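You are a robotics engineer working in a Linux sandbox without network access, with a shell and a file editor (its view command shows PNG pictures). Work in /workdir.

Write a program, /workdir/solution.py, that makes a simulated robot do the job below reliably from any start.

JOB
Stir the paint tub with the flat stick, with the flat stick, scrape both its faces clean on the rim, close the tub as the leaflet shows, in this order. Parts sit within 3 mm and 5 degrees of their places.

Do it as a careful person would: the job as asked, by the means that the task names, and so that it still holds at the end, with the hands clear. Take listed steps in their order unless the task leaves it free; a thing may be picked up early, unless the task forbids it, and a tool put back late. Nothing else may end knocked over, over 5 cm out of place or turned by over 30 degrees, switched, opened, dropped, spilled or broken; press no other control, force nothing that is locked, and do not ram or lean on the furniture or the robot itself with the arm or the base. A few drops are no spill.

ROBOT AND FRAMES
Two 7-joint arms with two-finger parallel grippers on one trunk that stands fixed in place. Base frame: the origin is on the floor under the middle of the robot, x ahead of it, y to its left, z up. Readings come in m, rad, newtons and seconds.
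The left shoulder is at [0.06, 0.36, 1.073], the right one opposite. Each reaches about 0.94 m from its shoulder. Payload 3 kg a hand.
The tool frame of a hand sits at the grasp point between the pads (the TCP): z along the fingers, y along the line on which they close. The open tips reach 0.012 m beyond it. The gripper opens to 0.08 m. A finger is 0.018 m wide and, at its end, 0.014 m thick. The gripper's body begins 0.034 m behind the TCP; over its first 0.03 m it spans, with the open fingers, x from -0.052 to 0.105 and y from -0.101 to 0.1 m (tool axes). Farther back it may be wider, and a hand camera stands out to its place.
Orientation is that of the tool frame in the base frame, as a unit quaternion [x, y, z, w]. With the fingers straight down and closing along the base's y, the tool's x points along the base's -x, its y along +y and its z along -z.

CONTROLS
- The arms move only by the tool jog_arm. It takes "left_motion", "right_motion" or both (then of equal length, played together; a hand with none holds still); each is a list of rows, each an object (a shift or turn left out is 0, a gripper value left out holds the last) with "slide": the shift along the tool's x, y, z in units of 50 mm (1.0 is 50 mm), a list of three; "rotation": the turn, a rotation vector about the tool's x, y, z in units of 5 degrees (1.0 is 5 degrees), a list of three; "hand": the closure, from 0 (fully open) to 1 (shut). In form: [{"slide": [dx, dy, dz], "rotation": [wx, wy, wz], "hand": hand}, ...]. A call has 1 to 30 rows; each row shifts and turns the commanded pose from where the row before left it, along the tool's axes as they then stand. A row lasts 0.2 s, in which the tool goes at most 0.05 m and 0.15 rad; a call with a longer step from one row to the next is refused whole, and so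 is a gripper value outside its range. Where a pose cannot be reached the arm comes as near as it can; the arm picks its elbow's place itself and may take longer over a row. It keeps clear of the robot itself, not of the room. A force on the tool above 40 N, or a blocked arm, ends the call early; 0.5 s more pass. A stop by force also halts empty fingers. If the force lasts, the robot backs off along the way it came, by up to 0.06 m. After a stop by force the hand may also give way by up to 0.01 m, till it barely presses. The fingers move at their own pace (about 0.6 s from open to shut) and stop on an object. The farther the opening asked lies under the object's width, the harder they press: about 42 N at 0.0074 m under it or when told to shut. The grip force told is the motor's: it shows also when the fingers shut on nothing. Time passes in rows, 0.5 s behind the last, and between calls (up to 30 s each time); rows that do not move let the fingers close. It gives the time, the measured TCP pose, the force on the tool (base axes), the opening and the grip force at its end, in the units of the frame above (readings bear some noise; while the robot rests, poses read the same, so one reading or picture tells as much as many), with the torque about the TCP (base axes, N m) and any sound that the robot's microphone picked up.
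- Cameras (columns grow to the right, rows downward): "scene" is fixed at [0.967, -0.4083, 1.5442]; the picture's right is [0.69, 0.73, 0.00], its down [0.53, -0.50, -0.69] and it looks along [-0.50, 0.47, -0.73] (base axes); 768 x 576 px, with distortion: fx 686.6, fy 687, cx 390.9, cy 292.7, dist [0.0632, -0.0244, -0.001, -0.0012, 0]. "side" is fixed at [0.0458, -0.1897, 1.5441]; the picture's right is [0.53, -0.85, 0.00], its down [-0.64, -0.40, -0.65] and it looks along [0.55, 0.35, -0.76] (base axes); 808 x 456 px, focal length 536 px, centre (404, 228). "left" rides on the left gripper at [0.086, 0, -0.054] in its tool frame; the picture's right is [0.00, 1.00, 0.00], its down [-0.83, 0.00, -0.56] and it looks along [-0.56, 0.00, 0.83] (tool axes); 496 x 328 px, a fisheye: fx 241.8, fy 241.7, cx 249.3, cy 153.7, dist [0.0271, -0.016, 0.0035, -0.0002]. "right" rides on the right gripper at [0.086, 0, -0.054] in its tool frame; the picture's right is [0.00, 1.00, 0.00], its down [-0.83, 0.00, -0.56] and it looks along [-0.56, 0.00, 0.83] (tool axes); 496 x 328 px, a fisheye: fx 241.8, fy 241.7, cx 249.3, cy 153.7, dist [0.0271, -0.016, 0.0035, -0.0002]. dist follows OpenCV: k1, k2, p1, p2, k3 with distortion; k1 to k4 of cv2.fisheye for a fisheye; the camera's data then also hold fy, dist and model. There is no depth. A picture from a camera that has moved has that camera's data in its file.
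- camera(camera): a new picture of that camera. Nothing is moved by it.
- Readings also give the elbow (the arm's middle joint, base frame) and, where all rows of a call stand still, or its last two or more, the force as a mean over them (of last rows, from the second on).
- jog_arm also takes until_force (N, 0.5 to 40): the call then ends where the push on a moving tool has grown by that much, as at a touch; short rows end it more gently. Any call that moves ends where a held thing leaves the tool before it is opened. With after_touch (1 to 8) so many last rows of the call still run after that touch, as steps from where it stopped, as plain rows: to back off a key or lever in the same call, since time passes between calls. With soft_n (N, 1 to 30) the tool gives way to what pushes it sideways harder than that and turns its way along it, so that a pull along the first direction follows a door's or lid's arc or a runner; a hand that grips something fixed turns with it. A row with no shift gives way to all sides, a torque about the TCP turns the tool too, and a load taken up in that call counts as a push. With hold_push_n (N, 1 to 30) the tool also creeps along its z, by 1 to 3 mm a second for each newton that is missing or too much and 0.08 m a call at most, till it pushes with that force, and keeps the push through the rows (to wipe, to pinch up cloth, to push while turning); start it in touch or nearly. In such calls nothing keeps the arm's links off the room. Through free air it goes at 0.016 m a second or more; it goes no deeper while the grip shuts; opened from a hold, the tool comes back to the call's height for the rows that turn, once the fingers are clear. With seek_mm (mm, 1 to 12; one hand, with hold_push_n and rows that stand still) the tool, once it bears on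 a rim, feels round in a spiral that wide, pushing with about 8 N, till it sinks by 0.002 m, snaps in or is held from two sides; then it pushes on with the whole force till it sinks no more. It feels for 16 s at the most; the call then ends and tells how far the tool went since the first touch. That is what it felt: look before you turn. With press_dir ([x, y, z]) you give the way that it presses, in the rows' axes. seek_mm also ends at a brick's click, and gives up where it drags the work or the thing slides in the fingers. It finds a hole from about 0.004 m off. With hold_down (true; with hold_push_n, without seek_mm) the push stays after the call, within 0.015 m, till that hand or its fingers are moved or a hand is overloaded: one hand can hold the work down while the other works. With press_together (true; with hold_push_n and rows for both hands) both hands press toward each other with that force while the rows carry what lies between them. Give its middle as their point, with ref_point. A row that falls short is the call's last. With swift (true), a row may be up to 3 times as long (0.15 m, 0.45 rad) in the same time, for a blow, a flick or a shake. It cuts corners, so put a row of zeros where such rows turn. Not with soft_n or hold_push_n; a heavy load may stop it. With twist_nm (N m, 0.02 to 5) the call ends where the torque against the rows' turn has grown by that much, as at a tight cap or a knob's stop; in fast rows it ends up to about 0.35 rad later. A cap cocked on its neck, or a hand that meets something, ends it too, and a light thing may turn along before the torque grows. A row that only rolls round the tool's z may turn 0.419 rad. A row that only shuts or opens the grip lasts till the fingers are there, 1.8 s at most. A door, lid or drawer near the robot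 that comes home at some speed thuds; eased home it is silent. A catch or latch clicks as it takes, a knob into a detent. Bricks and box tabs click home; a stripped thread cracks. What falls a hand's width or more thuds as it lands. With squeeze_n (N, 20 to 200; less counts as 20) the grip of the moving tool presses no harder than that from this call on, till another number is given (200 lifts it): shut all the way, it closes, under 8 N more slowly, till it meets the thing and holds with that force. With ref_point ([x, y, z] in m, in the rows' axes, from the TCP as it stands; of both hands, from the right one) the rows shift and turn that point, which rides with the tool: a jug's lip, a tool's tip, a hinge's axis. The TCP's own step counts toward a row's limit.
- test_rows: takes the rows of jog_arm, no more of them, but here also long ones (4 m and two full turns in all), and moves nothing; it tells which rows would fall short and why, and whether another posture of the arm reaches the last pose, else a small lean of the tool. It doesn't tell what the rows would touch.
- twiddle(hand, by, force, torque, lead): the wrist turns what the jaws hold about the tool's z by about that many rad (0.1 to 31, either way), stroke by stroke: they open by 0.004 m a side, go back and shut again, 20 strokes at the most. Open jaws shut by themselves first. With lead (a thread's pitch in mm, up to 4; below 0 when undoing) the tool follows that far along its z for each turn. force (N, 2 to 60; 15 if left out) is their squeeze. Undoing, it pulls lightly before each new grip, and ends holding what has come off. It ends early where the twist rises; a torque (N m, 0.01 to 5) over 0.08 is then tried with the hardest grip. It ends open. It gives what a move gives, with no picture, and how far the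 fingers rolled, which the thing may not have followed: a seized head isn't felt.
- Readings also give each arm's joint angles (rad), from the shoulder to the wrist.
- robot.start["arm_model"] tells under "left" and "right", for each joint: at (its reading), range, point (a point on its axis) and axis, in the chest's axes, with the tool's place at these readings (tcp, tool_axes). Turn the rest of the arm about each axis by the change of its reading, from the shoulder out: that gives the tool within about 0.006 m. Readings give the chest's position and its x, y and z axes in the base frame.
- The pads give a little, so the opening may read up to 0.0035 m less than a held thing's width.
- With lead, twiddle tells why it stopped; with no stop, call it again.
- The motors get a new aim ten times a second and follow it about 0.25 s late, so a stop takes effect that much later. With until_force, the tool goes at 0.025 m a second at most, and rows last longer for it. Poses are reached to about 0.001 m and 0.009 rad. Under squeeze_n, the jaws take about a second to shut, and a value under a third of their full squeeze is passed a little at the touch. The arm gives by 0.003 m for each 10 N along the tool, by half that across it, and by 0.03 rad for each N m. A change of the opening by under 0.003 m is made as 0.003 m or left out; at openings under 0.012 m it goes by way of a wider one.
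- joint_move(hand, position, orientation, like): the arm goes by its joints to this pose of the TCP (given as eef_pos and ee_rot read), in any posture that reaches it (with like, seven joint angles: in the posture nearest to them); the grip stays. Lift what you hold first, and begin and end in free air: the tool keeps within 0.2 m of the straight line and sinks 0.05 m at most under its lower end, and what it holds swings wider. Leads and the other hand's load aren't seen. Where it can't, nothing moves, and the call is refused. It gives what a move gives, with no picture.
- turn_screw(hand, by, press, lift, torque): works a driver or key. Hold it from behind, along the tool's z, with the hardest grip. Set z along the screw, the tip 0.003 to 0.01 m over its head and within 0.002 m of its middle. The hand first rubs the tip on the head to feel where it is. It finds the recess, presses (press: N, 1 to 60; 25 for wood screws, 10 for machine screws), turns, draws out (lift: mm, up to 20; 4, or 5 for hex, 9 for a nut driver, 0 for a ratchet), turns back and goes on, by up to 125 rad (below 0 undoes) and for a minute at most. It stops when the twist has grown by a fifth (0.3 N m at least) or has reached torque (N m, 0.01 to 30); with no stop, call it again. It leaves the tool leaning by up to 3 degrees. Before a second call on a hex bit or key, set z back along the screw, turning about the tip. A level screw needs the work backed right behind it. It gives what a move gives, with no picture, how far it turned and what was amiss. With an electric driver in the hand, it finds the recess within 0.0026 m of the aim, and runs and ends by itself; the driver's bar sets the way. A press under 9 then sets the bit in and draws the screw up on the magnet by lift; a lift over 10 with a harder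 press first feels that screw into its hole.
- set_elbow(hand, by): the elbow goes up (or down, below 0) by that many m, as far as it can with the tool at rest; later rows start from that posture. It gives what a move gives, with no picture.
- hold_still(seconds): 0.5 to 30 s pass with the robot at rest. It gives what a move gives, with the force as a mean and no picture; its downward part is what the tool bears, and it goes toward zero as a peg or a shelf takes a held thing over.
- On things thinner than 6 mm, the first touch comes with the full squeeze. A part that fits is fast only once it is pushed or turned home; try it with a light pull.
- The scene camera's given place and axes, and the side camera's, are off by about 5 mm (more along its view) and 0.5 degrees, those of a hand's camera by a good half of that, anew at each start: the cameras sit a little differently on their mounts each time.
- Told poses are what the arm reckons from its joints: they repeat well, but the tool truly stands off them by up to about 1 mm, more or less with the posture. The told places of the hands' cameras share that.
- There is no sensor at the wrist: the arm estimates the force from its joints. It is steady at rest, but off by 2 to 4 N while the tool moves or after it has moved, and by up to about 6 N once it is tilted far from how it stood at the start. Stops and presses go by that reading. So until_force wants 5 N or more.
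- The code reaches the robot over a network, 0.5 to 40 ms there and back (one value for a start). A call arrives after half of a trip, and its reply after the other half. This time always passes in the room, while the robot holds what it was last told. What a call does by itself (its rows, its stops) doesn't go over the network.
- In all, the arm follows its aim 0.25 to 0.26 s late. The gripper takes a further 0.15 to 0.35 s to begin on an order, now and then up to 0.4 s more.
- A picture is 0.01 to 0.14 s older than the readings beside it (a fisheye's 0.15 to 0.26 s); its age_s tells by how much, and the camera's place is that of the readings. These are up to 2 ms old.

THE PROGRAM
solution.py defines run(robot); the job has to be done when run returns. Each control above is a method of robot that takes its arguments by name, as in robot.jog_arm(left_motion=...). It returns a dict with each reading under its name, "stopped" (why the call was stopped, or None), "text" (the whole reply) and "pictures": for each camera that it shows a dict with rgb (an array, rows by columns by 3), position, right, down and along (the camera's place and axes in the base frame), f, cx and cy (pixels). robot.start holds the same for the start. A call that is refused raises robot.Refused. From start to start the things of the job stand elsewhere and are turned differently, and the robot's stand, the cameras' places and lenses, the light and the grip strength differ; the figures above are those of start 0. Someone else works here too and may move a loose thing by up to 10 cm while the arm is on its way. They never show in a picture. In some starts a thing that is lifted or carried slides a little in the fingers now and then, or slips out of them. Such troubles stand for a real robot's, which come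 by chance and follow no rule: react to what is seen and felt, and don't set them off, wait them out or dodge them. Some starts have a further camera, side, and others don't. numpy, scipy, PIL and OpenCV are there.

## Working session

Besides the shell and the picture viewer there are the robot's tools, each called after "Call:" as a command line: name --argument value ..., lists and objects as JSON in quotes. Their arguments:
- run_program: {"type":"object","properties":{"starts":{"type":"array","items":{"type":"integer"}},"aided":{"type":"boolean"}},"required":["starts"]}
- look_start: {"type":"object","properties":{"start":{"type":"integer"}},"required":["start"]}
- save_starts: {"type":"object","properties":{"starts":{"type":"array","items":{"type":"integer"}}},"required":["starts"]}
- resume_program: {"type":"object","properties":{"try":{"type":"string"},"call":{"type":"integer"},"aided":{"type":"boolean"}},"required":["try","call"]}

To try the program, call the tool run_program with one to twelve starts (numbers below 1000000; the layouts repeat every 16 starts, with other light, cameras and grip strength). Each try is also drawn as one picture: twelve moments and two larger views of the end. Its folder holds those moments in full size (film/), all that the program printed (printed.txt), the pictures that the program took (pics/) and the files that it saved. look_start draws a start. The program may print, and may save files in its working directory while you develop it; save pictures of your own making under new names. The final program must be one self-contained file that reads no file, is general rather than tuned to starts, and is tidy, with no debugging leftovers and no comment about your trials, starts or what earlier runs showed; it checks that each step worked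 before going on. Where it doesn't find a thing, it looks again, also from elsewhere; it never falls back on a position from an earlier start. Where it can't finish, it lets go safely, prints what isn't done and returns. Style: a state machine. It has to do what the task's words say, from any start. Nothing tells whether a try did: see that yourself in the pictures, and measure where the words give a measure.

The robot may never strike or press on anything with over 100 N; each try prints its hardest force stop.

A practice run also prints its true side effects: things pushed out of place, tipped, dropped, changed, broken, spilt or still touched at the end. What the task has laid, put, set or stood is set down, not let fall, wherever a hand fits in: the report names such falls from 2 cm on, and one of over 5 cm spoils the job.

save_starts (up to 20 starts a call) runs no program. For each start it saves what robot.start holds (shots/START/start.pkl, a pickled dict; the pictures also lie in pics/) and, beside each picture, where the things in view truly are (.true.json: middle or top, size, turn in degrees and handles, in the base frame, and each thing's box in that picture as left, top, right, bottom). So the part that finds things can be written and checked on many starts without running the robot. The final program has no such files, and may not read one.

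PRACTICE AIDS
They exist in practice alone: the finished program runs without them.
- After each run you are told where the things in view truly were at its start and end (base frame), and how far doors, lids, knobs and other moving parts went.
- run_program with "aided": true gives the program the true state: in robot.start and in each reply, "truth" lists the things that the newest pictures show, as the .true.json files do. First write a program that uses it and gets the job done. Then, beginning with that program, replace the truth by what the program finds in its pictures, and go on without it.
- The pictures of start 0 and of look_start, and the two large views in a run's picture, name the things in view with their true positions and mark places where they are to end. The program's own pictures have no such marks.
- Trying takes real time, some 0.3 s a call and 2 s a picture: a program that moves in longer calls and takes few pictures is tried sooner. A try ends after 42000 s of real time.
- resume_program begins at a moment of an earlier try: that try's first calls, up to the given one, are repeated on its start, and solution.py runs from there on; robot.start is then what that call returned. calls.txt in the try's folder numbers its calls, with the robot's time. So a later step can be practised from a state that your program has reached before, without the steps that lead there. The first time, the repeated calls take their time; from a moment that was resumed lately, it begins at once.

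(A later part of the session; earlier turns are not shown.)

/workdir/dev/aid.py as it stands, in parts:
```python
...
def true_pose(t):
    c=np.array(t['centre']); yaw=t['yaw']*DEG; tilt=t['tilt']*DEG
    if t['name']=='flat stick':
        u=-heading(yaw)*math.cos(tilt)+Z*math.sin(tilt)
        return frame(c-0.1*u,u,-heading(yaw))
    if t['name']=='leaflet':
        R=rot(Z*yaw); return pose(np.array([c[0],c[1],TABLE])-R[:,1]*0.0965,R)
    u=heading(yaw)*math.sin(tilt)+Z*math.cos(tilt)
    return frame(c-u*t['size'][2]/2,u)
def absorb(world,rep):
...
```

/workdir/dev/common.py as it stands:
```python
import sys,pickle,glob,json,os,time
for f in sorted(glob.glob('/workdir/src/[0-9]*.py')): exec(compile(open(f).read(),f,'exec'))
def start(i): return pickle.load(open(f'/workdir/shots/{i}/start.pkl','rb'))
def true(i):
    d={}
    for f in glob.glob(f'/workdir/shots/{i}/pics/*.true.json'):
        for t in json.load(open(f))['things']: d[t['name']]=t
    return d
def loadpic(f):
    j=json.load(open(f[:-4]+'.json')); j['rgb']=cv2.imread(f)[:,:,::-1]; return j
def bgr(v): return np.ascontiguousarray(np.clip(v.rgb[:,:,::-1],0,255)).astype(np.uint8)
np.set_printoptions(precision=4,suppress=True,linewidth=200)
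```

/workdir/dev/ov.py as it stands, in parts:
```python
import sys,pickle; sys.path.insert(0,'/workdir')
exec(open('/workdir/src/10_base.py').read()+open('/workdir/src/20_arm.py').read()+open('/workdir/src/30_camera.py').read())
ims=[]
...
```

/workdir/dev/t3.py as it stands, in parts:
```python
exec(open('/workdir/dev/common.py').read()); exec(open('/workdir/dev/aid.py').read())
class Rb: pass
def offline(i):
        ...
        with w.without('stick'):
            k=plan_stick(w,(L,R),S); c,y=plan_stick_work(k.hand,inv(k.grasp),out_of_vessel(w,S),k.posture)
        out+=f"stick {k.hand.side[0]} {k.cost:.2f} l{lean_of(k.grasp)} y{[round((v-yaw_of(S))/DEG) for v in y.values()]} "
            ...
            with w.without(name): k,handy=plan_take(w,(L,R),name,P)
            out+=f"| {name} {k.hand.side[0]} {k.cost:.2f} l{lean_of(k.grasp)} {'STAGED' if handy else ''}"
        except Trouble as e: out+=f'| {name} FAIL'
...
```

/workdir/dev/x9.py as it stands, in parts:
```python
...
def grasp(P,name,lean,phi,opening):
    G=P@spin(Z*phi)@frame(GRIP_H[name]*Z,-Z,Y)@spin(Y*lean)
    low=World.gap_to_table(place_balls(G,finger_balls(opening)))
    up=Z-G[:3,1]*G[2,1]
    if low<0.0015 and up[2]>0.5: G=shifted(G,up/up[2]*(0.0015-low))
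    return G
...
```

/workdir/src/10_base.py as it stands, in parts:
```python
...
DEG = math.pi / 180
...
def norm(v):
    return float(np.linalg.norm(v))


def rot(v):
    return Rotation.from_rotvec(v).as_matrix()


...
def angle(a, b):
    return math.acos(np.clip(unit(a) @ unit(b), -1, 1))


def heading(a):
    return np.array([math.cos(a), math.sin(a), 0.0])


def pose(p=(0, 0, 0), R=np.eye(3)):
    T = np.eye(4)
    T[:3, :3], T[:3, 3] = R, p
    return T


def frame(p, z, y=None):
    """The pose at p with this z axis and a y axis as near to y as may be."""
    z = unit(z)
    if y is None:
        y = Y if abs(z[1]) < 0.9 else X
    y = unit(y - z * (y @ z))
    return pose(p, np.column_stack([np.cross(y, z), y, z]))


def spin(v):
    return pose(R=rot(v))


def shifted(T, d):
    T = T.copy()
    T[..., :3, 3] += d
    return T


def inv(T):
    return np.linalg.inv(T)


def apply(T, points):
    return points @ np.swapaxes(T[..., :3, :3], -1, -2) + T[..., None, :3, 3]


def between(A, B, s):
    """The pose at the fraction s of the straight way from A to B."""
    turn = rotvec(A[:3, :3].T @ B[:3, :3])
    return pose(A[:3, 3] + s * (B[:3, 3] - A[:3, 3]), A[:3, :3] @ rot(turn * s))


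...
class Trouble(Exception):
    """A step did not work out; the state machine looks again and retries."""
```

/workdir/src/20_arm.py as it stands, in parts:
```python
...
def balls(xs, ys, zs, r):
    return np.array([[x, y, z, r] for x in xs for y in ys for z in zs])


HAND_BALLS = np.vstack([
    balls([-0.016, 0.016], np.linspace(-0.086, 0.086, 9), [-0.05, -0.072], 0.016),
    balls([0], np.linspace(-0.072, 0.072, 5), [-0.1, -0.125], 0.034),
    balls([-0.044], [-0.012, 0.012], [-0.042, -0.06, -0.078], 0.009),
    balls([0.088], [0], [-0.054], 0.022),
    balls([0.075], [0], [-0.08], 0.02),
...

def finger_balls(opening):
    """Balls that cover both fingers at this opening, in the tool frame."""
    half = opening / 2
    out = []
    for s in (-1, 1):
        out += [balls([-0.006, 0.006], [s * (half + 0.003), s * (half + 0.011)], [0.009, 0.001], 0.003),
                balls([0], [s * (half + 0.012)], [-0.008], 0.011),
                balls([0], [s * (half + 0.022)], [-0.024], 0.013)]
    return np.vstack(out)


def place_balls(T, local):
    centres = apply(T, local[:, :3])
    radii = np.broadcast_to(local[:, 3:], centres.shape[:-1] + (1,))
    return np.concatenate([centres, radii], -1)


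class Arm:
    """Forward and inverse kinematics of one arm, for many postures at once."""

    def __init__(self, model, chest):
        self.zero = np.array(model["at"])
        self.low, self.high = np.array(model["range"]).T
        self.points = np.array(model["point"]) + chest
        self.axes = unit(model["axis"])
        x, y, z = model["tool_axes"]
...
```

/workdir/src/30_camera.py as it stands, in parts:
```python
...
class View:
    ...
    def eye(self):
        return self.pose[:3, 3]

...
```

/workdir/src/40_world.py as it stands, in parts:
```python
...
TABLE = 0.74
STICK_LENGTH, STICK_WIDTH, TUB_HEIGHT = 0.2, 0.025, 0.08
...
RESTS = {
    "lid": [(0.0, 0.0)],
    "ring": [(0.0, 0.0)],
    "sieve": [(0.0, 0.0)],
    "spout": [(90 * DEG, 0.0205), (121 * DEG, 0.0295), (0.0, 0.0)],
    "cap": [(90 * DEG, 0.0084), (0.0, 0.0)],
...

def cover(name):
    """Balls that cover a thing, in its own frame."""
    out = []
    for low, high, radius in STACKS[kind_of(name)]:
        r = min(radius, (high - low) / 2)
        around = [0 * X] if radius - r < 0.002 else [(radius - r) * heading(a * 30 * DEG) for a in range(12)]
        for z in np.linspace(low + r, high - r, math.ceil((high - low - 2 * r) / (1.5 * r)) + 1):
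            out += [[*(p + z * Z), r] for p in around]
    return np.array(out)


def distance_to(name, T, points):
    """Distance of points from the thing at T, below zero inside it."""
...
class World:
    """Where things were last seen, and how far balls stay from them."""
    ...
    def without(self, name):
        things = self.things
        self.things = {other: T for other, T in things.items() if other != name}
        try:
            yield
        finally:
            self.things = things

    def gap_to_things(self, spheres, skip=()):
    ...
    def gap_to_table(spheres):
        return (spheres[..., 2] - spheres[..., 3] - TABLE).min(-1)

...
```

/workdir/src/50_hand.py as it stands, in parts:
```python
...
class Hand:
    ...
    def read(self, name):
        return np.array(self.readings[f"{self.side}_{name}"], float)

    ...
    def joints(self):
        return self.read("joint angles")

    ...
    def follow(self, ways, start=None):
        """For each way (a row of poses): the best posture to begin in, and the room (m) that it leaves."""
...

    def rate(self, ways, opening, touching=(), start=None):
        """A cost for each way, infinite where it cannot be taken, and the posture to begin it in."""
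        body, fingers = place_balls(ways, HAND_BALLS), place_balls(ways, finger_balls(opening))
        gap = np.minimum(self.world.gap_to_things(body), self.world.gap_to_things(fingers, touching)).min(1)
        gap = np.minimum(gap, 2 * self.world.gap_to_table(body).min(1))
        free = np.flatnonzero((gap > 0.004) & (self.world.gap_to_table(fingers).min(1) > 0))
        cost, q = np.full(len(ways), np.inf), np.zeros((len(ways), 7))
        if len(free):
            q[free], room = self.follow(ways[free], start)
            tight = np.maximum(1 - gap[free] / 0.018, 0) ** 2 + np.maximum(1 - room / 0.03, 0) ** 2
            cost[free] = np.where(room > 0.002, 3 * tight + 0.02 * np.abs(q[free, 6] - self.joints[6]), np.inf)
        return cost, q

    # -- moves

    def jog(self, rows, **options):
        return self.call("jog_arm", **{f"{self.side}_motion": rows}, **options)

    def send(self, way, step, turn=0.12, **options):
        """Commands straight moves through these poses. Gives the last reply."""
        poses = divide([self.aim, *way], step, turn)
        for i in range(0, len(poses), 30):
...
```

```bash
cd /workdir && cat > src/70_plan.py <<'E'
# ---------------------------------------------------------------- choosing grasps and ways

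Part = namedtuple("Part", "grip width seat entry clicks skews")
# grip: height of the grasp over the part's foot; width: across it; seat: height of the foot over the tub's
# floor once fitted; entry: how far over the seat the part can first touch; skews: how far (degrees) the jaws
# may stand askew to fetch it, lying, out of a tight spot. In the order of the leaflet.
PARTS = {
    "lid": Part(0.027, 0.035, 0.072, 0.009, True, ()),
    "ring": Part(0.0132, 0.048, 0.0825, 0.031, False, ()),
    "sieve": Part(0.034, 0.03, 0.091, 0.023, False, ()),
    "spout": Part(0.0135, 0.041, 0.101, 0.013, True, (12, 24, 34)),
    "cap": Part(0.0145, 0.017, 0.137, 0.016, True, (90, 15, 75, 30, 60, 45)),
}
ROOM_TO_TAKE, ROOM_TO_LEAVE = 0.02, 0.012
BACK = pose([0, 0, -0.05])
LIFT = 0.07 * Z
STICK_GRIP, STICK_OPENING = 0.182, 0.036
STIR_RADIUS, STIR_CLEARANCE = 0.026, 0.01
SCRAPE_LEAN, SCRAPE_RADIUS, LONG_STROKE, SHORT_STROKE = 42 * DEG, 0.049, 0.09, 0.052

Take = namedtuple("Take", "cost hand grasp opening posture")


def nominal_grasp(name, lean):
    return frame(PARTS[name].grip * Z, -Z, Y) @ spin(Y * lean)


def grasps(name, P, lean, skew, opening):
    """Tool poses, in the part's own frame, that take it by its sides at this lean from its axis."""
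    fingers, body = finger_balls(opening), place_balls(nominal_grasp(name, lean), HAND_BALLS)
    if (distance_to(name, pose(), body[:, :3]) - body[:, 3]).min() < 0.004:
        return []
    out = []
    for turn in np.arange(0, 360, 15) * DEG:
        G = P @ spin(Z * turn) @ nominal_grasp(name, lean)
        G = pose(G[:3, 3], rot(Z * skew) @ G[:3, :3])
        if G[2, 2] < -0.5 and abs(G[2, 1]) < 0.27:
            up = Z - G[:3, 1] * G[2, 1]
            rise = max(0.0015 - World.gap_to_table(place_balls(G, fingers)), 0)
            out.append(inv(P) @ shifted(G, up / up[2] * rise))
    return out


def best_takes(hand, name, places, leans, skew=0.0):
    """For each place of the part and each lean: the best way for this hand to take it, or None."""
    opening = PARTS[name].width + ROOM_TO_TAKE + (0.008 if skew else 0)
    keys, local = [], []
    for key in itertools.product(range(len(places)), range(len(leans))):
        found = grasps(name, places[key[0]], leans[key[1]], skew, opening)
        keys += [key] * len(found)
        local += found
    takes = [[None] * len(leans) for _ in places]
    if keys:
        G = np.array([places[i] @ g for (i, _), g in zip(keys, local)])
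        cost, q = hand.rate(np.stack([G @ BACK, G, shifted(G, LIFT)], 1), opening)
        cost += 5 * np.abs(G[:, 2, 1]) + 1.5 * abs(math.sin(2 * skew))
        for k in np.argsort(-cost):
            if np.isfinite(cost[k]):
                takes[keys[k][0]][keys[k][1]] = Take(cost[k], hand, local[k], opening, q[k])
    return takes


def cheapest(takes):
    return min((take for take in takes if take and np.isfinite(take.cost)), key=lambda take: take.cost, default=None)


def turned(P, step):
    """The pose P turned all round the vertical through its origin."""
    return np.array([pose(P[:3, 3], rot(Z * a * DEG) @ P[:3, :3]) for a in range(0, 360, step)])


def seat_of(world, name):
    return pose(world.things["tub"][:3, 3] + PARTS[name].seat * Z)


def plan_placing(hand, name, places, in_hand, touching=()):
    """For each place: the cost and the posture for bringing the held part there and leaving it."""
    T = places @ inv(in_hand)
    ways = np.stack([shifted(T, LIFT), shifted(T, 0.002 * Z), T @ BACK], 1)
    return hand.rate(ways, PARTS[name].width + ROOM_TO_LEAVE, touching)


def plan_fitting(hand, name, in_hand):
    """Cost, pose of the part and posture for bringing the held part to its seat."""
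    places = turned(seat_of(hand.world, name), 15)
    cost, q = plan_placing(hand, name, places, in_hand, ("tub", *PARTS))
    best = cost.argmin()
    return cost[best], places[best], q[best]


def leans_for(P):
    """Leans of the tool from the part's axis that keep the tool within 60 degrees of the vertical."""
    tilt = round(angle(P[:3, 2], Z) / DEG / 10) * 10
    return np.array([a for a in range(-170, 181, 10) if abs(abs(a) - tilt) <= 60]) * DEG


def plan_direct(hands, name, places):
    """For each place of the part: the best grasp from which it can be fitted, or None."""
    leans = np.array([lean for lean in leans_for(places[0]) if abs(lean) < 95 * DEG])
    options = [[] for _ in places]
    for hand in hands:
        after = np.array([plan_fitting(hand, name, inv(nominal_grasp(name, a)))[0] + 0.8 * a ** 2 for a in leans])
        usable = np.isfinite(after)
        for found, takes in zip(options, best_takes(hand, name, places, leans[usable])):
            found += [take._replace(cost=take.cost + cost) for take, cost in zip(takes, after[usable]) if take]
    return [cheapest(found) for found in options]


def free_spots(world):
    """Roomy places on the table; whatever lies between two things that stood on it is on it too."""
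    spots = np.unique(np.round([a + s * (b - a) for a, b in itertools.combinations(world.footholds, 2)
                                for s in np.linspace(0, 1, 7)], 2), axis=0)
    room = np.minimum(world.gap_to_things(np.array([[[x, y, TABLE + 0.03, 0.0]] for x, y in spots])), 0.1)
    chosen = []
    for k in np.argsort(0.25 * np.maximum(spots[:, 0] - 0.6, 0) - room):
        if room[k] > 0.04 and len(chosen) < 6 and all(norm(spots[k] - spot) > 0.07 for spot in chosen):
            chosen.append(spots[k])
    return chosen


def handy_places(world, hands, name, P):
    """Places on the table from which the part, now lying as at P, can be taken and fitted; with their costs."""
    tilt, height = RESTS[name][0] if P[2, 2] < 0.9 else (0.0, 0.0)
    places = [Q for x, y in free_spots(world) for Q in turned(pose([x, y, TABLE + height], rot(Y * tilt)), 30)]
    takes = plan_direct(hands, name, places) if places else []
    return sorted([(take.cost, Q) for take, Q in zip(takes, places) if take], key=lambda item: item[0])[:30]


def plan_laying(hand, name, in_hand, handy):
    """Cost, pose of the part and posture for laying the held part down at one of the handy places."""
    if not handy:
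        return np.inf, None, None
    after, places = map(np.array, zip(*handy))
    cost, q = plan_placing(hand, name, places, in_hand)
    best = (cost + after).argmin()
    return cost[best] + after[best], places[best], q[best]


def plan_take(world, hands, name, P):
    """The best grasp of a part, and handy places for it if it has to be laid down and taken anew."""
    direct = plan_direct(hands, name, [P])[0]
    if direct and direct.cost < 3:
        return direct, None
    handy, staged = handy_places(world, hands, name, P), None
    for skew in (0, *(PARTS[name].skews if P[2, 2] < 0.9 else ())):
        takes = [take for hand in hands for way in {skew, -skew}
                 for take in best_takes(hand, name, [P], leans_for(P), way * DEG)[0] if take]
        takes = sorted((take._replace(cost=take.cost + 0.8 * (1 + (P @ take.grasp)[2, 2])) for take in takes),
                       key=lambda take: take.cost)
        staged = cheapest([staged] + [
            take._replace(cost=take.cost + 1.5 + plan_laying(take.hand, name, inv(take.grasp), handy)[0])
            for take in takes[:6]])
        if staged and staged.cost < 3.5:
            break
    best = cheapest([direct, staged])
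    if best is None:
        raise Trouble(f"no hand can take the {name} where it lies")
    return best, (handy if best is staged else None)


def upright(point, yaw):
    return pose(point, rot(Z * yaw))


def yaw_of(S):
    return math.atan2(-S[0, 1], S[1, 1])


def out_of_vessel(world, S):
    """Poses of the stick from where it leans at S up the middle of its vessel and clear of the rim."""
    vessel = min(("glass", "tub"), key=lambda name: norm((world.things[name] - S)[:2, 3]))
    floor = world.things[vessel][:3, 3]
    raised = upright([*floor[:2], S[2, 3] + 0.02], yaw_of(S))
    return [S, shifted(between(S, raised, 0.15), 0.002 * Z), raised, upright([*floor[:2], TABLE + 0.118], yaw_of(S))]


def over_tub(world, yaw, height=0.112):
    return upright(world.things["tub"][:3, 3] + height * Z, yaw)


def swing(A, B, yaws):
    """Upright poses from A to B while the stick turns from the first yaw to the second."""
    return [upright(A[:3, 3] + s * (B[:3, 3] - A[:3, 3]), yaws[0] + s * (yaws[1] - yaws[0]))
            for s in np.linspace(0, 1, 6)[1:]]


def stir_circle(world, yaw, count):
    middle = over_tub(world, yaw, STIR_CLEARANCE)
    return [shifted(middle, STIR_RADIUS * heading(2 * math.pi * k / count)) for k in range(count)]


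def stroke(world, yaw, face, length):
    """Poses of the stick for one scrape: into the tub, near the rim, against it, drawn up past its tip, and away."""
    R = rot(Z * yaw) @ rot(-X * face * SCRAPE_LEAN)
    outward = face * heading(yaw + math.pi / 2)
    rim = world.things["tub"][:3, 3] + TUB_HEIGHT * Z

    def on_rim(radius, above_tip):
        return pose(rim + radius * outward - above_tip * R[:, 2], R)

    return [on_rim(0.012, 0.01), on_rim(SCRAPE_RADIUS - 0.011, length), on_rim(SCRAPE_RADIUS, length),
            on_rim(SCRAPE_RADIUS, -0.006), shifted(on_rim(0.02, -0.006), 0.015 * Z)]


def plan_stick_work(hand, in_hand, lead, posture, face):
    """The cost and the stick's yaw for stirring (face 0) or for scraping a face (1, -1) after the poses in lead."""
    world, start = hand.world, yaw_of(lead[-1])
    yaws = start + np.arange(-240, 241, 20) * DEG
    ways = np.array([[*lead, *swing(lead[-1], over_tub(world, 0), (start, yaw)),
                      *(stroke(world, yaw, face, LONG_STROKE)[1:4] if face else stir_circle(world, yaw, 4))]
                     for yaw in yaws]) @ inv(in_hand)
    cost = hand.rate(ways, 0.002, start=posture)[0] + 0.1 * np.abs(yaws - start)
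    return cost.min(), yaws[cost.argmin()]


def plan_stick(world, hands, S):
    """The best grasp of the stick's top by its faces, with all the work that follows in mind."""
    lead, best = out_of_vessel(world, S), None
    for lean in np.array([0, 15, 30, 45, 60]) * DEG:
        local = np.array([frame(STICK_GRIP * Z, -Z, side * Y) @ spin(Y * way) for side in (1, -1)
                          for way in {lean, -lean}])
        ways = np.array([[S @ g @ BACK, *(np.array(lead) @ g)] for g in local])
        for hand in hands:
            for cost, q, g in zip(*hand.rate(ways, STICK_OPENING), local):
                for face in (1, -1, 0):
                    if np.isfinite(cost):
                        cost += plan_stick_work(hand, inv(g), lead, q, face)[0] / 2
                best = cheapest([best, Take(cost + 0.8 * lean ** 2, hand, g, STICK_OPENING, q)])
        if best and best.cost < 0.6 + 0.8 * (lean + 15 * DEG) ** 2:
            break
    if best is None:
        raise Trouble("no hand can work the stick from where it stands")
    return best
E
python3 - <<'E'
s=open('/workdir/src/40_world.py').read()
s=s.replace('''def cover(name):''','''def levelled(P):
    """The same pose of a round thing, turned about its axis so that its y axis is level."""
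    return frame(P[:3, 3], P[:3, 2], np.cross(Z, P[:3, 2]) if abs(P[2, 2]) < 0.97 else Y)


def cover(name):''')
open('/workdir/src/40_world.py','w').write(s)
s=open('/workdir/dev/aid.py').read()
s=s.replace("return frame(c-u*t['size'][2]/2,u)","return levelled(frame(c-u*t['size'][2]/2,u))")
open('/workdir/dev/aid.py','w').write(s)
s=open('/workdir/dev/t3.py').read()
s=s.replace("; c,y=plan_stick_work(k.hand,inv(k.grasp),out_of_vessel(w,S),k.posture)","; y={f:plan_stick_work(k.hand,inv(k.grasp),out_of_vessel(w,S),k.posture,f)[1] for f in (1,-1,0)}")
s=s.replace("{'STAGED' if handy else ''}","{'STAGED skew %.0f'%(math.asin(abs(k.grasp[2,1]))/DEG) if handy else ''}")
open('/workdir/dev/t3.py','w').write(s)
E
export OMP_NUM_THREADS=1 OPENBLAS_NUM_THREADS=1; (python3 dev/t3.py 0 1 2 3 4 5 6 7 > /tmp/a 2>&1 & python3 dev/t3.py 8 9 10 11 12 13 14 15 > /tmp/b 2>&1; wait); cat /tmp/a /tmp/b | sed 's/: .*| spout/ spout/'
```

```text
0 spout r 0.83 l-50 | cap l 2.96 l90  (6s)
1 spout r 0.70 l-50 | cap l 2.54 l80  (6s)
2 spout r 3.44 l-100 STAGED skew 0| cap r 2.76 l110 STAGED skew 0 (16s)
3 spout l 2.18 l90 STAGED skew 0| cap r 2.27 l-67 STAGED skew 90 (17s)
4 spout r 1.55 l-60 | cap r 0.67 l-50  (7s)
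5 spout r 2.24 l-50 | cap l 3.34 l85 STAGED skew 90 (12s)
6 spout r 2.20 l-90 STAGED skew 0| cap l 5.12 l-90 STAGED skew 75 (15s)
7 spout l 2.89 l100 STAGED skew 12| cap l 0.67 l-50  (9s)
8 spout FAIL| cap r 2.15 l80  (10s)
9 spout r 2.27 l-50 | cap r 2.29 l-40 STAGED skew 90 (12s)
10 spout r 2.18 l-90 STAGED skew 0| cap l 2.22 l70 STAGED skew 90 (18s)
11 spout l 3.83 l-90 STAGED skew 0| cap l 4.97 l-50 STAGED skew 60 (19s)
12 spout l 2.18 l-90 STAGED skew 0| cap r 2.11 l90  (9s)
13 spout r 3.60 l130 STAGED skew 24| cap l 4.90 l-90 STAGED skew 15 (18s)
14 spout r 2.65 l-50 | cap l 0.68 l-50  (6s)
15 spout l 3.48 l80 STAGED skew 0| cap l 1.78 l-60  (10s)
```

```bash
cd /workdir && cat > /tmp/t.py <<'E'
__name__='x'
exec(open('/workdir/dev/t3.py').read())
rng=np.random.default_rng(0)
for i,name in ((8,'spout'),(6,'cap'),(11,'cap'),(13,'cap'),(13,'spout'),(7,'spout')):
  w,L,R=offline(i)
  for n in list(PARTS)[:list(PARTS).index(name)]: w.things[n]=seat_of(w,n)
  P=w.things[name]
  with w.without(name):
    N=30000
    skew=rng.uniform(-90,90,N); lean=rng.uniform(-55,55,N); roll=rng.uniform(-30,30,N); flip=rng.integers(0,2,N); off=rng.uniform(-0.004,0.012,N)
    yaw=math.atan2(P[1,2],P[0,2])+(skew+180*flip)*DEG
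    Rm=rot(yaw[:,None]*Z)@frame([0,0,0],-Z,Y)[:3,:3]@rot(roll[:,None]*DEG*X)@rot(lean[:,None]*DEG*Y)
    G=np.tile(np.eye(4),(N,1,1)); G[:,:3,:3]=Rm; G[:,:3,3]=P[:3,3]+(PARTS[name].grip+off[:,None])*P[:3,2]
    op=PARTS[name].width+0.024
    rise=np.maximum(0.0015-World.gap_to_table(place_balls(G,finger_balls(op))),0); G[:,2,3]+=rise
    ways=np.stack([G@BACK,G],1)
    b=place_balls(ways,HAND_BALLS); f=place_balls(ways,finger_balls(op))
    gap=np.minimum(np.minimum(w.gap_to_things(b),w.gap_to_things(f)),2*w.gap_to_table(b)).min(1)
    for lim in ((0,35),(35,65),(65,90)):
      ks=np.flatnonzero((np.abs(skew)>=lim[0])&(np.abs(skew)<lim[1])); ks=ks[np.argsort(-gap[ks])[:60]]
      room=np.maximum(L.follow(ways[ks])[1],R.follow(ways[ks])[1])
      for k in ks[room>0.003][:2]: print(i,name,lim,'gap %.4f skew %.0f lean %.0f roll %.0f flip %d off %.3f rise %.3f'%(gap[k],skew[k],lean[k],roll[k],flip[k],off[k],rise[k]))
E
python3 /tmp/t.py
```

```text
8 spout (0, 35) gap 0.0113 skew 7 lean 4 roll 28 flip 1 off 0.005 rise 0.013
8 spout (0, 35) gap 0.0098 skew -0 lean 1 roll 29 flip 1 off -0.000 rise 0.014
8 spout (35, 65) gap 0.0027 skew -58 lean -26 roll 29 flip 1 off 0.000 rise 0.015
8 spout (35, 65) gap 0.0027 skew -65 lean -28 roll 25 flip 1 off 0.004 rise 0.013
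8 spout (65, 90) gap 0.0040 skew -67 lean -27 roll 23 flip 1 off 0.003 rise 0.012
8 spout (65, 90) gap 0.0031 skew -67 lean -27 roll 24 flip 1 off 0.005 rise 0.012
6 cap (0, 35) gap 0.0151 skew 11 lean -10 roll -26 flip 1 off 0.006 rise 0.019
6 cap (0, 35) gap 0.0138 skew 13 lean -11 roll -26 flip 1 off 0.004 rise 0.019
6 cap (35, 65) gap 0.0093 skew -60 lean -12 roll 28 flip 0 off 0.005 rise 0.020
11 cap (0, 35) gap 0.0225 skew -33 lean 23 roll -25 flip 1 off 0.002 rise 0.019
11 cap (0, 35) gap 0.0196 skew -33 lean 27 roll -23 flip 1 off 0.006 rise 0.019
11 cap (35, 65) gap 0.0201 skew -35 lean 18 roll -25 flip 1 off -0.000 rise 0.019
11 cap (35, 65) gap 0.0195 skew -36 lean 25 roll -25 flip 1 off 0.007 rise 0.020
11 cap (65, 90) gap 0.0124 skew 83 lean -30 roll 21 flip 1 off 0.011 rise 0.018
11 cap (65, 90) gap 0.0120 skew -69 lean -20 roll 26 flip 0 off 0.011 rise 0.020
13 cap (0, 35) gap 0.0086 skew 11 lean 3 roll -29 flip 0 off -0.004 rise 0.020
13 cap (0, 35) gap 0.0082 skew -10 lean -0 roll -14 flip 0 off 0.007 rise 0.013
13 cap (35, 65) gap 0.0068 skew -65 lean 12 roll 27 flip 1 off 0.011 rise 0.020
13 cap (35, 65) gap 0.0048 skew -36 lean 17 roll 12 flip 1 off 0.005 rise 0.013
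13 cap (65, 90) gap 0.0057 skew 86 lean -1 roll 27 flip 0 off 0.003 rise 0.019
13 cap (65, 90) gap 0.0052 skew 81 lean -6 roll 25 flip 0 off 0.004 rise 0.018
7 spout (0, 35) gap 0.0437 skew -32 lean -3 roll -25 flip 1 off 0.003 rise 0.011
7 spout (0, 35) gap 0.0432 skew -32 lean 1 roll -24 flip 1 off 0.007 rise 0.010
7 spout (35, 65) gap 0.0446 skew -40 lean 9 roll -22 flip 1 off 0.012 rise 0.010
7 spout (35, 65) gap 0.0440 skew -42 lean 8 roll -23 flip 1 off 0.012 rise 0.010
7 spout (65, 90) gap 0.0435 skew 85 lean -4 roll 22 flip 1 off 0.005 rise 0.009
7 spout (65, 90) gap 0.0431 skew 87 lean -5 roll 26 flip 1 off 0.010 rise 0.012
```

```bash
cd /workdir && sed -i 's/op=PARTS\[name\].width+0.024/op=PARTS[name].width+0.012+0.008*0/; s/; ks=ks\[np.argsort/; ks=ks[rise[ks]<0.009]; ks=ks[np.argsort/; s/\[:2\]: print/[:1]: print/' /tmp/t.py && python3 /tmp/t.py
```

```text
8 spout (0, 35) gap 0.0062 skew 3 lean 6 roll 24 flip 1 off -0.000 rise 0.009
8 spout (35, 65) gap -0.0006 skew -56 lean -14 roll 23 flip 1 off 0.003 rise 0.009
8 spout (65, 90) gap 0.0026 skew -88 lean 39 roll -5 flip 0 off -0.002 rise 0.000
6 cap (0, 35) gap 0.0028 skew 2 lean 1 roll -2 flip 1 off 0.005 rise 0.006
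6 cap (35, 65) gap 0.0062 skew -64 lean -3 roll -1 flip 0 off 0.010 rise 0.006
6 cap (65, 90) gap 0.0122 skew -72 lean -2 roll 7 flip 0 off -0.003 rise 0.009
11 cap (0, 35) gap 0.0027 skew -20 lean 12 roll -5 flip 1 off -0.003 rise 0.009
11 cap (35, 65) gap 0.0145 skew 50 lean 39 roll 4 flip 0 off 0.009 rise 0.009
11 cap (65, 90) gap 0.0017 skew -65 lean -12 roll 2 flip 0 off 0.004 rise 0.007
13 cap (0, 35) gap 0.0076 skew -19 lean 6 roll -7 flip 0 off -0.001 rise 0.009
13 cap (35, 65) gap 0.0010 skew 60 lean 11 roll -6 flip 1 off -0.002 rise 0.009
13 cap (65, 90) gap -0.0009 skew 65 lean 17 roll 2 flip 1 off 0.000 rise 0.008
7 spout (0, 35) gap 0.0423 skew -32 lean 1 roll -24 flip 1 off 0.007 rise 0.008
7 spout (35, 65) gap 0.0440 skew -42 lean 8 roll -23 flip 1 off 0.012 rise 0.008
7 spout (65, 90) gap 0.0426 skew 85 lean -4 roll 22 flip 1 off 0.005 rise 0.007
```

```bash
cd /workdir && python3 - <<'E'
s=open('src/20_arm.py').read()
old=s[s.index("def finger_balls"):s.index("class Arm:")]
new='''FINGER_BALLS = np.vstack([balls([-0.006, 0.006], [0.003, 0.011], [0.009, 0.001], 0.003),
                          balls([0], [0.012], [-0.008], 0.011), balls([0], [0.022], [-0.024], 0.013)])


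def finger_balls(opening):
    """Balls that cover both fingers at this opening (or each of these), in the tool frame."""
    one = FINGER_BALLS + np.asarray(opening)[..., None, None] * [0, 0.5, 0, 0]
    return np.concatenate([one, one * [1, -1, 1, 1]], -2)


def place_balls(T, local):
    centres = apply(T, local[..., :3])
    return np.concatenate([centres, np.broadcast_to(local[..., 3:], centres.shape[:-1] + (1,))], -1)


'''
s=s.replace(old,new); open('src/20_arm.py','w').write(s)

s=open('src/10_base.py').read()
old=s[s.index("def pose("):s.index("def frame(")]
new='''def pose(p=(0, 0, 0), R=np.eye(3)):
    T = np.zeros(np.broadcast_shapes(np.shape(p)[:-1], np.shape(R)[:-2]) + (4, 4))
    T[..., :3, :3], T[..., :3, 3], T[..., 3, 3] = R, p, 1
    return T


'''
s=s.replace(old,new); open('src/10_base.py','w').write(s)

s=open('src/50_hand.py').read()
old=s[s.index("    def rate(self"):s.index("    # -- moves")]
new='''    def rate(self, ways, opening, touching=(), start=None, bias=0.0):
        """A cost for each way, infinite where it cannot be taken, and the posture to begin it in."""
        body = place_balls(ways, HAND_BALLS)
        fingers = place_balls(ways, finger_balls(np.reshape(opening, (-1, 1))))
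        gap = np.minimum(self.world.gap_to_things(body), self.world.gap_to_things(fingers, touching)).min(1)
        gap = np.minimum(gap, 2 * self.world.gap_to_table(body).min(1))
        rough = 3 * np.maximum(1 - gap / 0.018, 0) ** 2 + bias
        free = np.flatnonzero((gap > 0.003) & (self.world.gap_to_table(fingers).min(1) > 0))
        free = free[np.argsort(rough[free])[:1200]]
        cost, q = np.full(len(ways), np.inf), np.zeros((len(ways), 7))
        if len(free):
            q[free], room = self.follow(ways[free], start)
            strain = 3 * np.maximum(1 - room / 0.03, 0) ** 2 + 0.02 * np.abs(q[free, 6] - self.joints[6])
            cost[free] = np.where(room > 0.002, rough[free] + strain, np.inf)
        return cost, q

'''
s=s.replace(old,new); open('src/50_hand.py','w').write(s)

s=open('src/70_plan.py').read()
old=s[s.index("Part = namedtuple"):s.index("ROOM_TO_TAKE")]
new='''Part = namedtuple("Part", "grip width seat entry clicks skew")
# grip: height of the grasp over the part's foot; width: across it; seat: height of the foot over the tub's
# floor once fitted; entry: how far over the seat the part can first touch; skew: how far the jaws may stand
# askew to fetch it, lying, out of a tight spot. In the order of the leaflet.
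PARTS = {
    "lid": Part(0.027, 0.035, 0.072, 0.009, True, 0.0),
    "ring": Part(0.0132, 0.048, 0.0825, 0.031, False, 0.0),
    "sieve": Part(0.034, 0.03, 0.091, 0.023, False, 20 * DEG),
    "spout": Part(0.0135, 0.041, 0.101, 0.013, True, 31 * DEG),
    "cap": Part(0.0145, 0.017, 0.137, 0.016, True, 90 * DEG),
}
'''
s=s.replace(old,new)
s=s.replace("ROOM_TO_TAKE, ROOM_TO_LEAVE = 0.02, 0.012","JAW_ROOM = 0.014").replace("ROOM_TO_LEAVE","JAW_ROOM")
old=s[s.index("def nominal_grasp"):s.index("def cheapest")]
new='''def square_grasp(name, lean):
    """The tool, in the part's frame, when it holds the part by its sides at this lean from its axis."""
    return frame(PARTS[name].grip * Z, -Z, Y) @ spin(np.multiply.outer(lean, Y))


def rate_grasps(hand, name, places, G, opening, bias):
    """A Take for each pair of a place of the part and a tool pose, which is raised till the fingers clear the table."""
    opening = np.broadcast_to(opening, len(G))
    rise = np.maximum(0.0015 - World.gap_to_table(place_balls(G, finger_balls(opening))), 0)
    up = Z - G[:, :3, 1] * G[:, 2:3, 1]
    G = shifted(G, up * (rise / np.maximum(up[:, 2], 0.1))[:, None])
    local = inv(places) @ G
    palm = place_balls(local, HAND_BALLS)
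    fits = (distance_to(name, pose(), palm[..., :3]) - palm[..., 3]).min(1) > 0.004
    sound = np.flatnonzero(fits & (rise < 0.009) & (G[:, 2, 2] < -0.5) & (np.abs(G[:, 2, 1]) < 0.45))
    bias = bias + 4 * np.abs(G[:, 2, 1])
    cost, q = np.full(len(G), np.inf), np.zeros((len(G), 7))
    if len(sound):
        ways = np.stack([G @ BACK, G, shifted(G, LIFT)], 1)[sound]
        cost[sound], q[sound] = hand.rate(ways, opening[sound], bias=bias[sound])
    return [Take(c, hand, *rest) for c, *rest in zip(cost, local, opening, q)]


'''
s=s.replace(old,new)
old=s[s.index("def leans_for"):s.index("def free_spots")]
new='''def plan_direct(hands, name, places):
    """For each place of the part: the best grasp from which it can be fitted, or None."""
    tilt = angle(places[0][:3, 2], Z)
    leans = [a for a in np.arange(-90, 91, 10) * DEG if abs(abs(a) - tilt) < 61 * DEG]
    options = [[] for _ in places]
    for hand in hands:
        after = {a: plan_fitting(hand, name, inv(square_grasp(name, a)))[0] + 0.8 * a ** 2 for a in leans}
        grid = [(i, a, turn) for i in range(len(places)) for a in leans if np.isfinite(after[a])
                for turn in np.arange(0, 360, 15) * DEG]
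        if grid:
            index, lean, turn = map(np.array, zip(*grid))
            G = places[index] @ spin(np.outer(turn, Z)) @ square_grasp(name, lean)
            bias = np.array([after[a] for a in lean])
            for i, take in zip(index, rate_grasps(hand, name, places[index], G, PARTS[name].width + JAW_ROOM, bias)):
                options[i].append(take)
    return [cheapest(found) for found in options]


def loose_takes(hands, name, P):
    """Grasps, square or askew, that are good enough to carry the part to another place on the table."""
    part = PARTS[name]
    yaw, roll, lean, along = (a.ravel() for a in np.meshgrid(
        np.arange(0, 360, 10) * DEG, np.arange(-24, 25, 8) * DEG, np.arange(-50, 51, 10) * DEG, [-0.004, 0, 0.004]))
    R = (rot(np.outer(yaw + yaw_of(P), Z)) @ frame(0 * Z, -Z, Y)[:3, :3]
         @ rot(np.outer(roll, X)) @ rot(np.outer(lean, Y)))
    skew = np.arcsin(np.minimum(np.abs(R[:, :, 1] @ P[:3, 2]), 1))
    keep = skew <= part.skew + 1e-3
    G = pose(P[:3, 3] + np.outer(part.grip + along, P[:3, 2]), R)[keep]
    opening = part.width + JAW_ROOM + 0.006 * np.sin(skew[keep]) + 0.004 * np.sin(2 * skew[keep])
    bias = 1.5 * np.sin(2 * skew[keep]) + 0.4 * lean[keep] ** 2 + 40 * np.abs(along[keep])
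    takes = [take for hand in hands for take in rate_grasps(hand, name, P, G, opening, bias)]
    return sorted((take for take in takes if np.isfinite(take.cost)), key=lambda take: take.cost)


'''
s=s.replace(old,new)
s=s.replace('''    places = [Q for x, y in free_spots(world) for Q in turned(pose([x, y, TABLE + height], rot(Y * tilt)), 30)]
    takes = plan_direct(hands, name, places) if places else []''','''    places = [Q for x, y in free_spots(world) for Q in turned(pose([x, y, TABLE + height], rot(Y * tilt)), 30)]
    takes = plan_direct(hands, name, np.array(places)) if places else []''')
old=s[s.index("    direct = plan_direct(hands, name, [P])[0]"):s.index("    best = cheapest([direct, staged])")]
new='''    direct = plan_direct(hands, name, P[None])[0]
    if direct and direct.cost < 3:
        return direct, None
    handy, staged = handy_places(world, hands, name, P), None
    for take in loose_takes(hands, name, P)[:60]:
        if staged is None or take.cost + 2 < staged.cost:
            laying = plan_laying(take.hand, name, inv(take.grasp), handy)[0]
            staged = cheapest([staged, take._replace(cost=take.cost + laying + 1.5)])
'''
s=s.replace(old,new)
open('src/70_plan.py','w').write(s)
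s=open('dev/t3.py').read()
s=s.replace("'STAGED skew %.0f'%(math.asin(abs(k.grasp[2,1]))/DEG)","'STAGED skew %.0f roll %.0f'%(math.asin(min(abs(k.grasp[2,1]),1))/DEG,math.asin((P@k.grasp)[2,1])/DEG)")
open('dev/t3.py','w').write(s)
E
export OMP_NUM_THREADS=1 OPENBLAS_NUM_THREADS=1; (python3 dev/t3.py 0 1 2 3 4 5 6 7 > /tmp/a 2>&1 & python3 dev/t3.py 8 9 10 11 12 13 14 15 > /tmp/b 2>&1; wait); cat /tmp/a /tmp/b | sed 's/: .*| ring/ ring/'
```

```text
0 ring r 0.00 l0 | sieve l 0.01 l0 | spout r 0.83 l-50 | cap l 2.96 l90  (6s)
1 ring r 0.01 l0 | sieve l 0.00 l0 | spout r 0.70 l-50 | cap l 2.54 l80  (6s)
2 ring r 0.00 l0 | sieve r 0.02 l0 | spout r 3.02 l-100 STAGED skew 0 roll -0| cap l 2.17 l-37 STAGED skew 90 roll 0 (14s)
3 ring r 0.03 l0 | sieve l 1.31 l30 | spout l 2.18 l90 STAGED skew 0 roll -0| cap r 2.27 l66 STAGED skew 90 roll 0 (16s)
4 ring l 0.02 l0 | sieve r 0.07 l-10 | spout r 1.55 l-60 | cap r 0.67 l-50  (6s)
5 ring r 0.00 l0 | sieve l 0.24 l30 | spout r 1.96 l-40 | cap l 3.34 l82 STAGED skew 90 roll -0 (9s)
6 ring l 0.00 l0 | sieve r 0.01 l0 | spout r 2.20 l-90 STAGED skew 0 roll -0| cap l 5.24 l90 STAGED skew 80 roll -0 (14s)
7 ring l 0.01 l0 | sieve l 0.06 l0 | spout l 2.99 l110 STAGED skew 10 roll -0| cap l 0.67 l-50  (9s)
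8 ring l 0.01 l0 | sieve l 0.06 l-10 | spout l 5.81 l90 STAGED skew 0 roll -24| cap r 2.15 l80  (9s)
9 ring l 0.09 l10 | sieve r 0.01 l0 | spout r 1.93 l-50 | cap r 2.29 l112 STAGED skew 90 roll 0 (9s)
10 ring r 0.00 l0 | sieve r 0.31 l30 | spout r 2.18 l-90 STAGED skew 0 roll 0| cap l 2.22 l5 STAGED skew 90 roll -0 (16s)
11 ring r 0.00 l0 | sieve l 0.73 l30 | spout r 3.90 l-91 STAGED skew 0 roll 0| cap l 4.90 l-50 STAGED skew 60 roll -0 (13s)
12 ring l 0.06 l10 | sieve l 0.24 l-20 | spout l 2.18 l-90 STAGED skew 0 roll 0| cap r 2.11 l90  (11s)
13 ring l 0.06 l-10 | sieve r 0.00 l0 | spout r 2.91 l120 STAGED skew 0 roll -8| cap l 4.27 l-90 STAGED skew 10 roll -0 (14s)
14 ring r 0.79 l-10 | sieve l 0.01 l0 | spout r 1.91 l-40 | cap l 0.68 l-50  (6s)
15 ring l 0.00 l0 | sieve r 0.18 l-20 | spout l 3.13 l-80 STAGED skew 10 roll 0| cap l 1.78 l-60  (10s)
```

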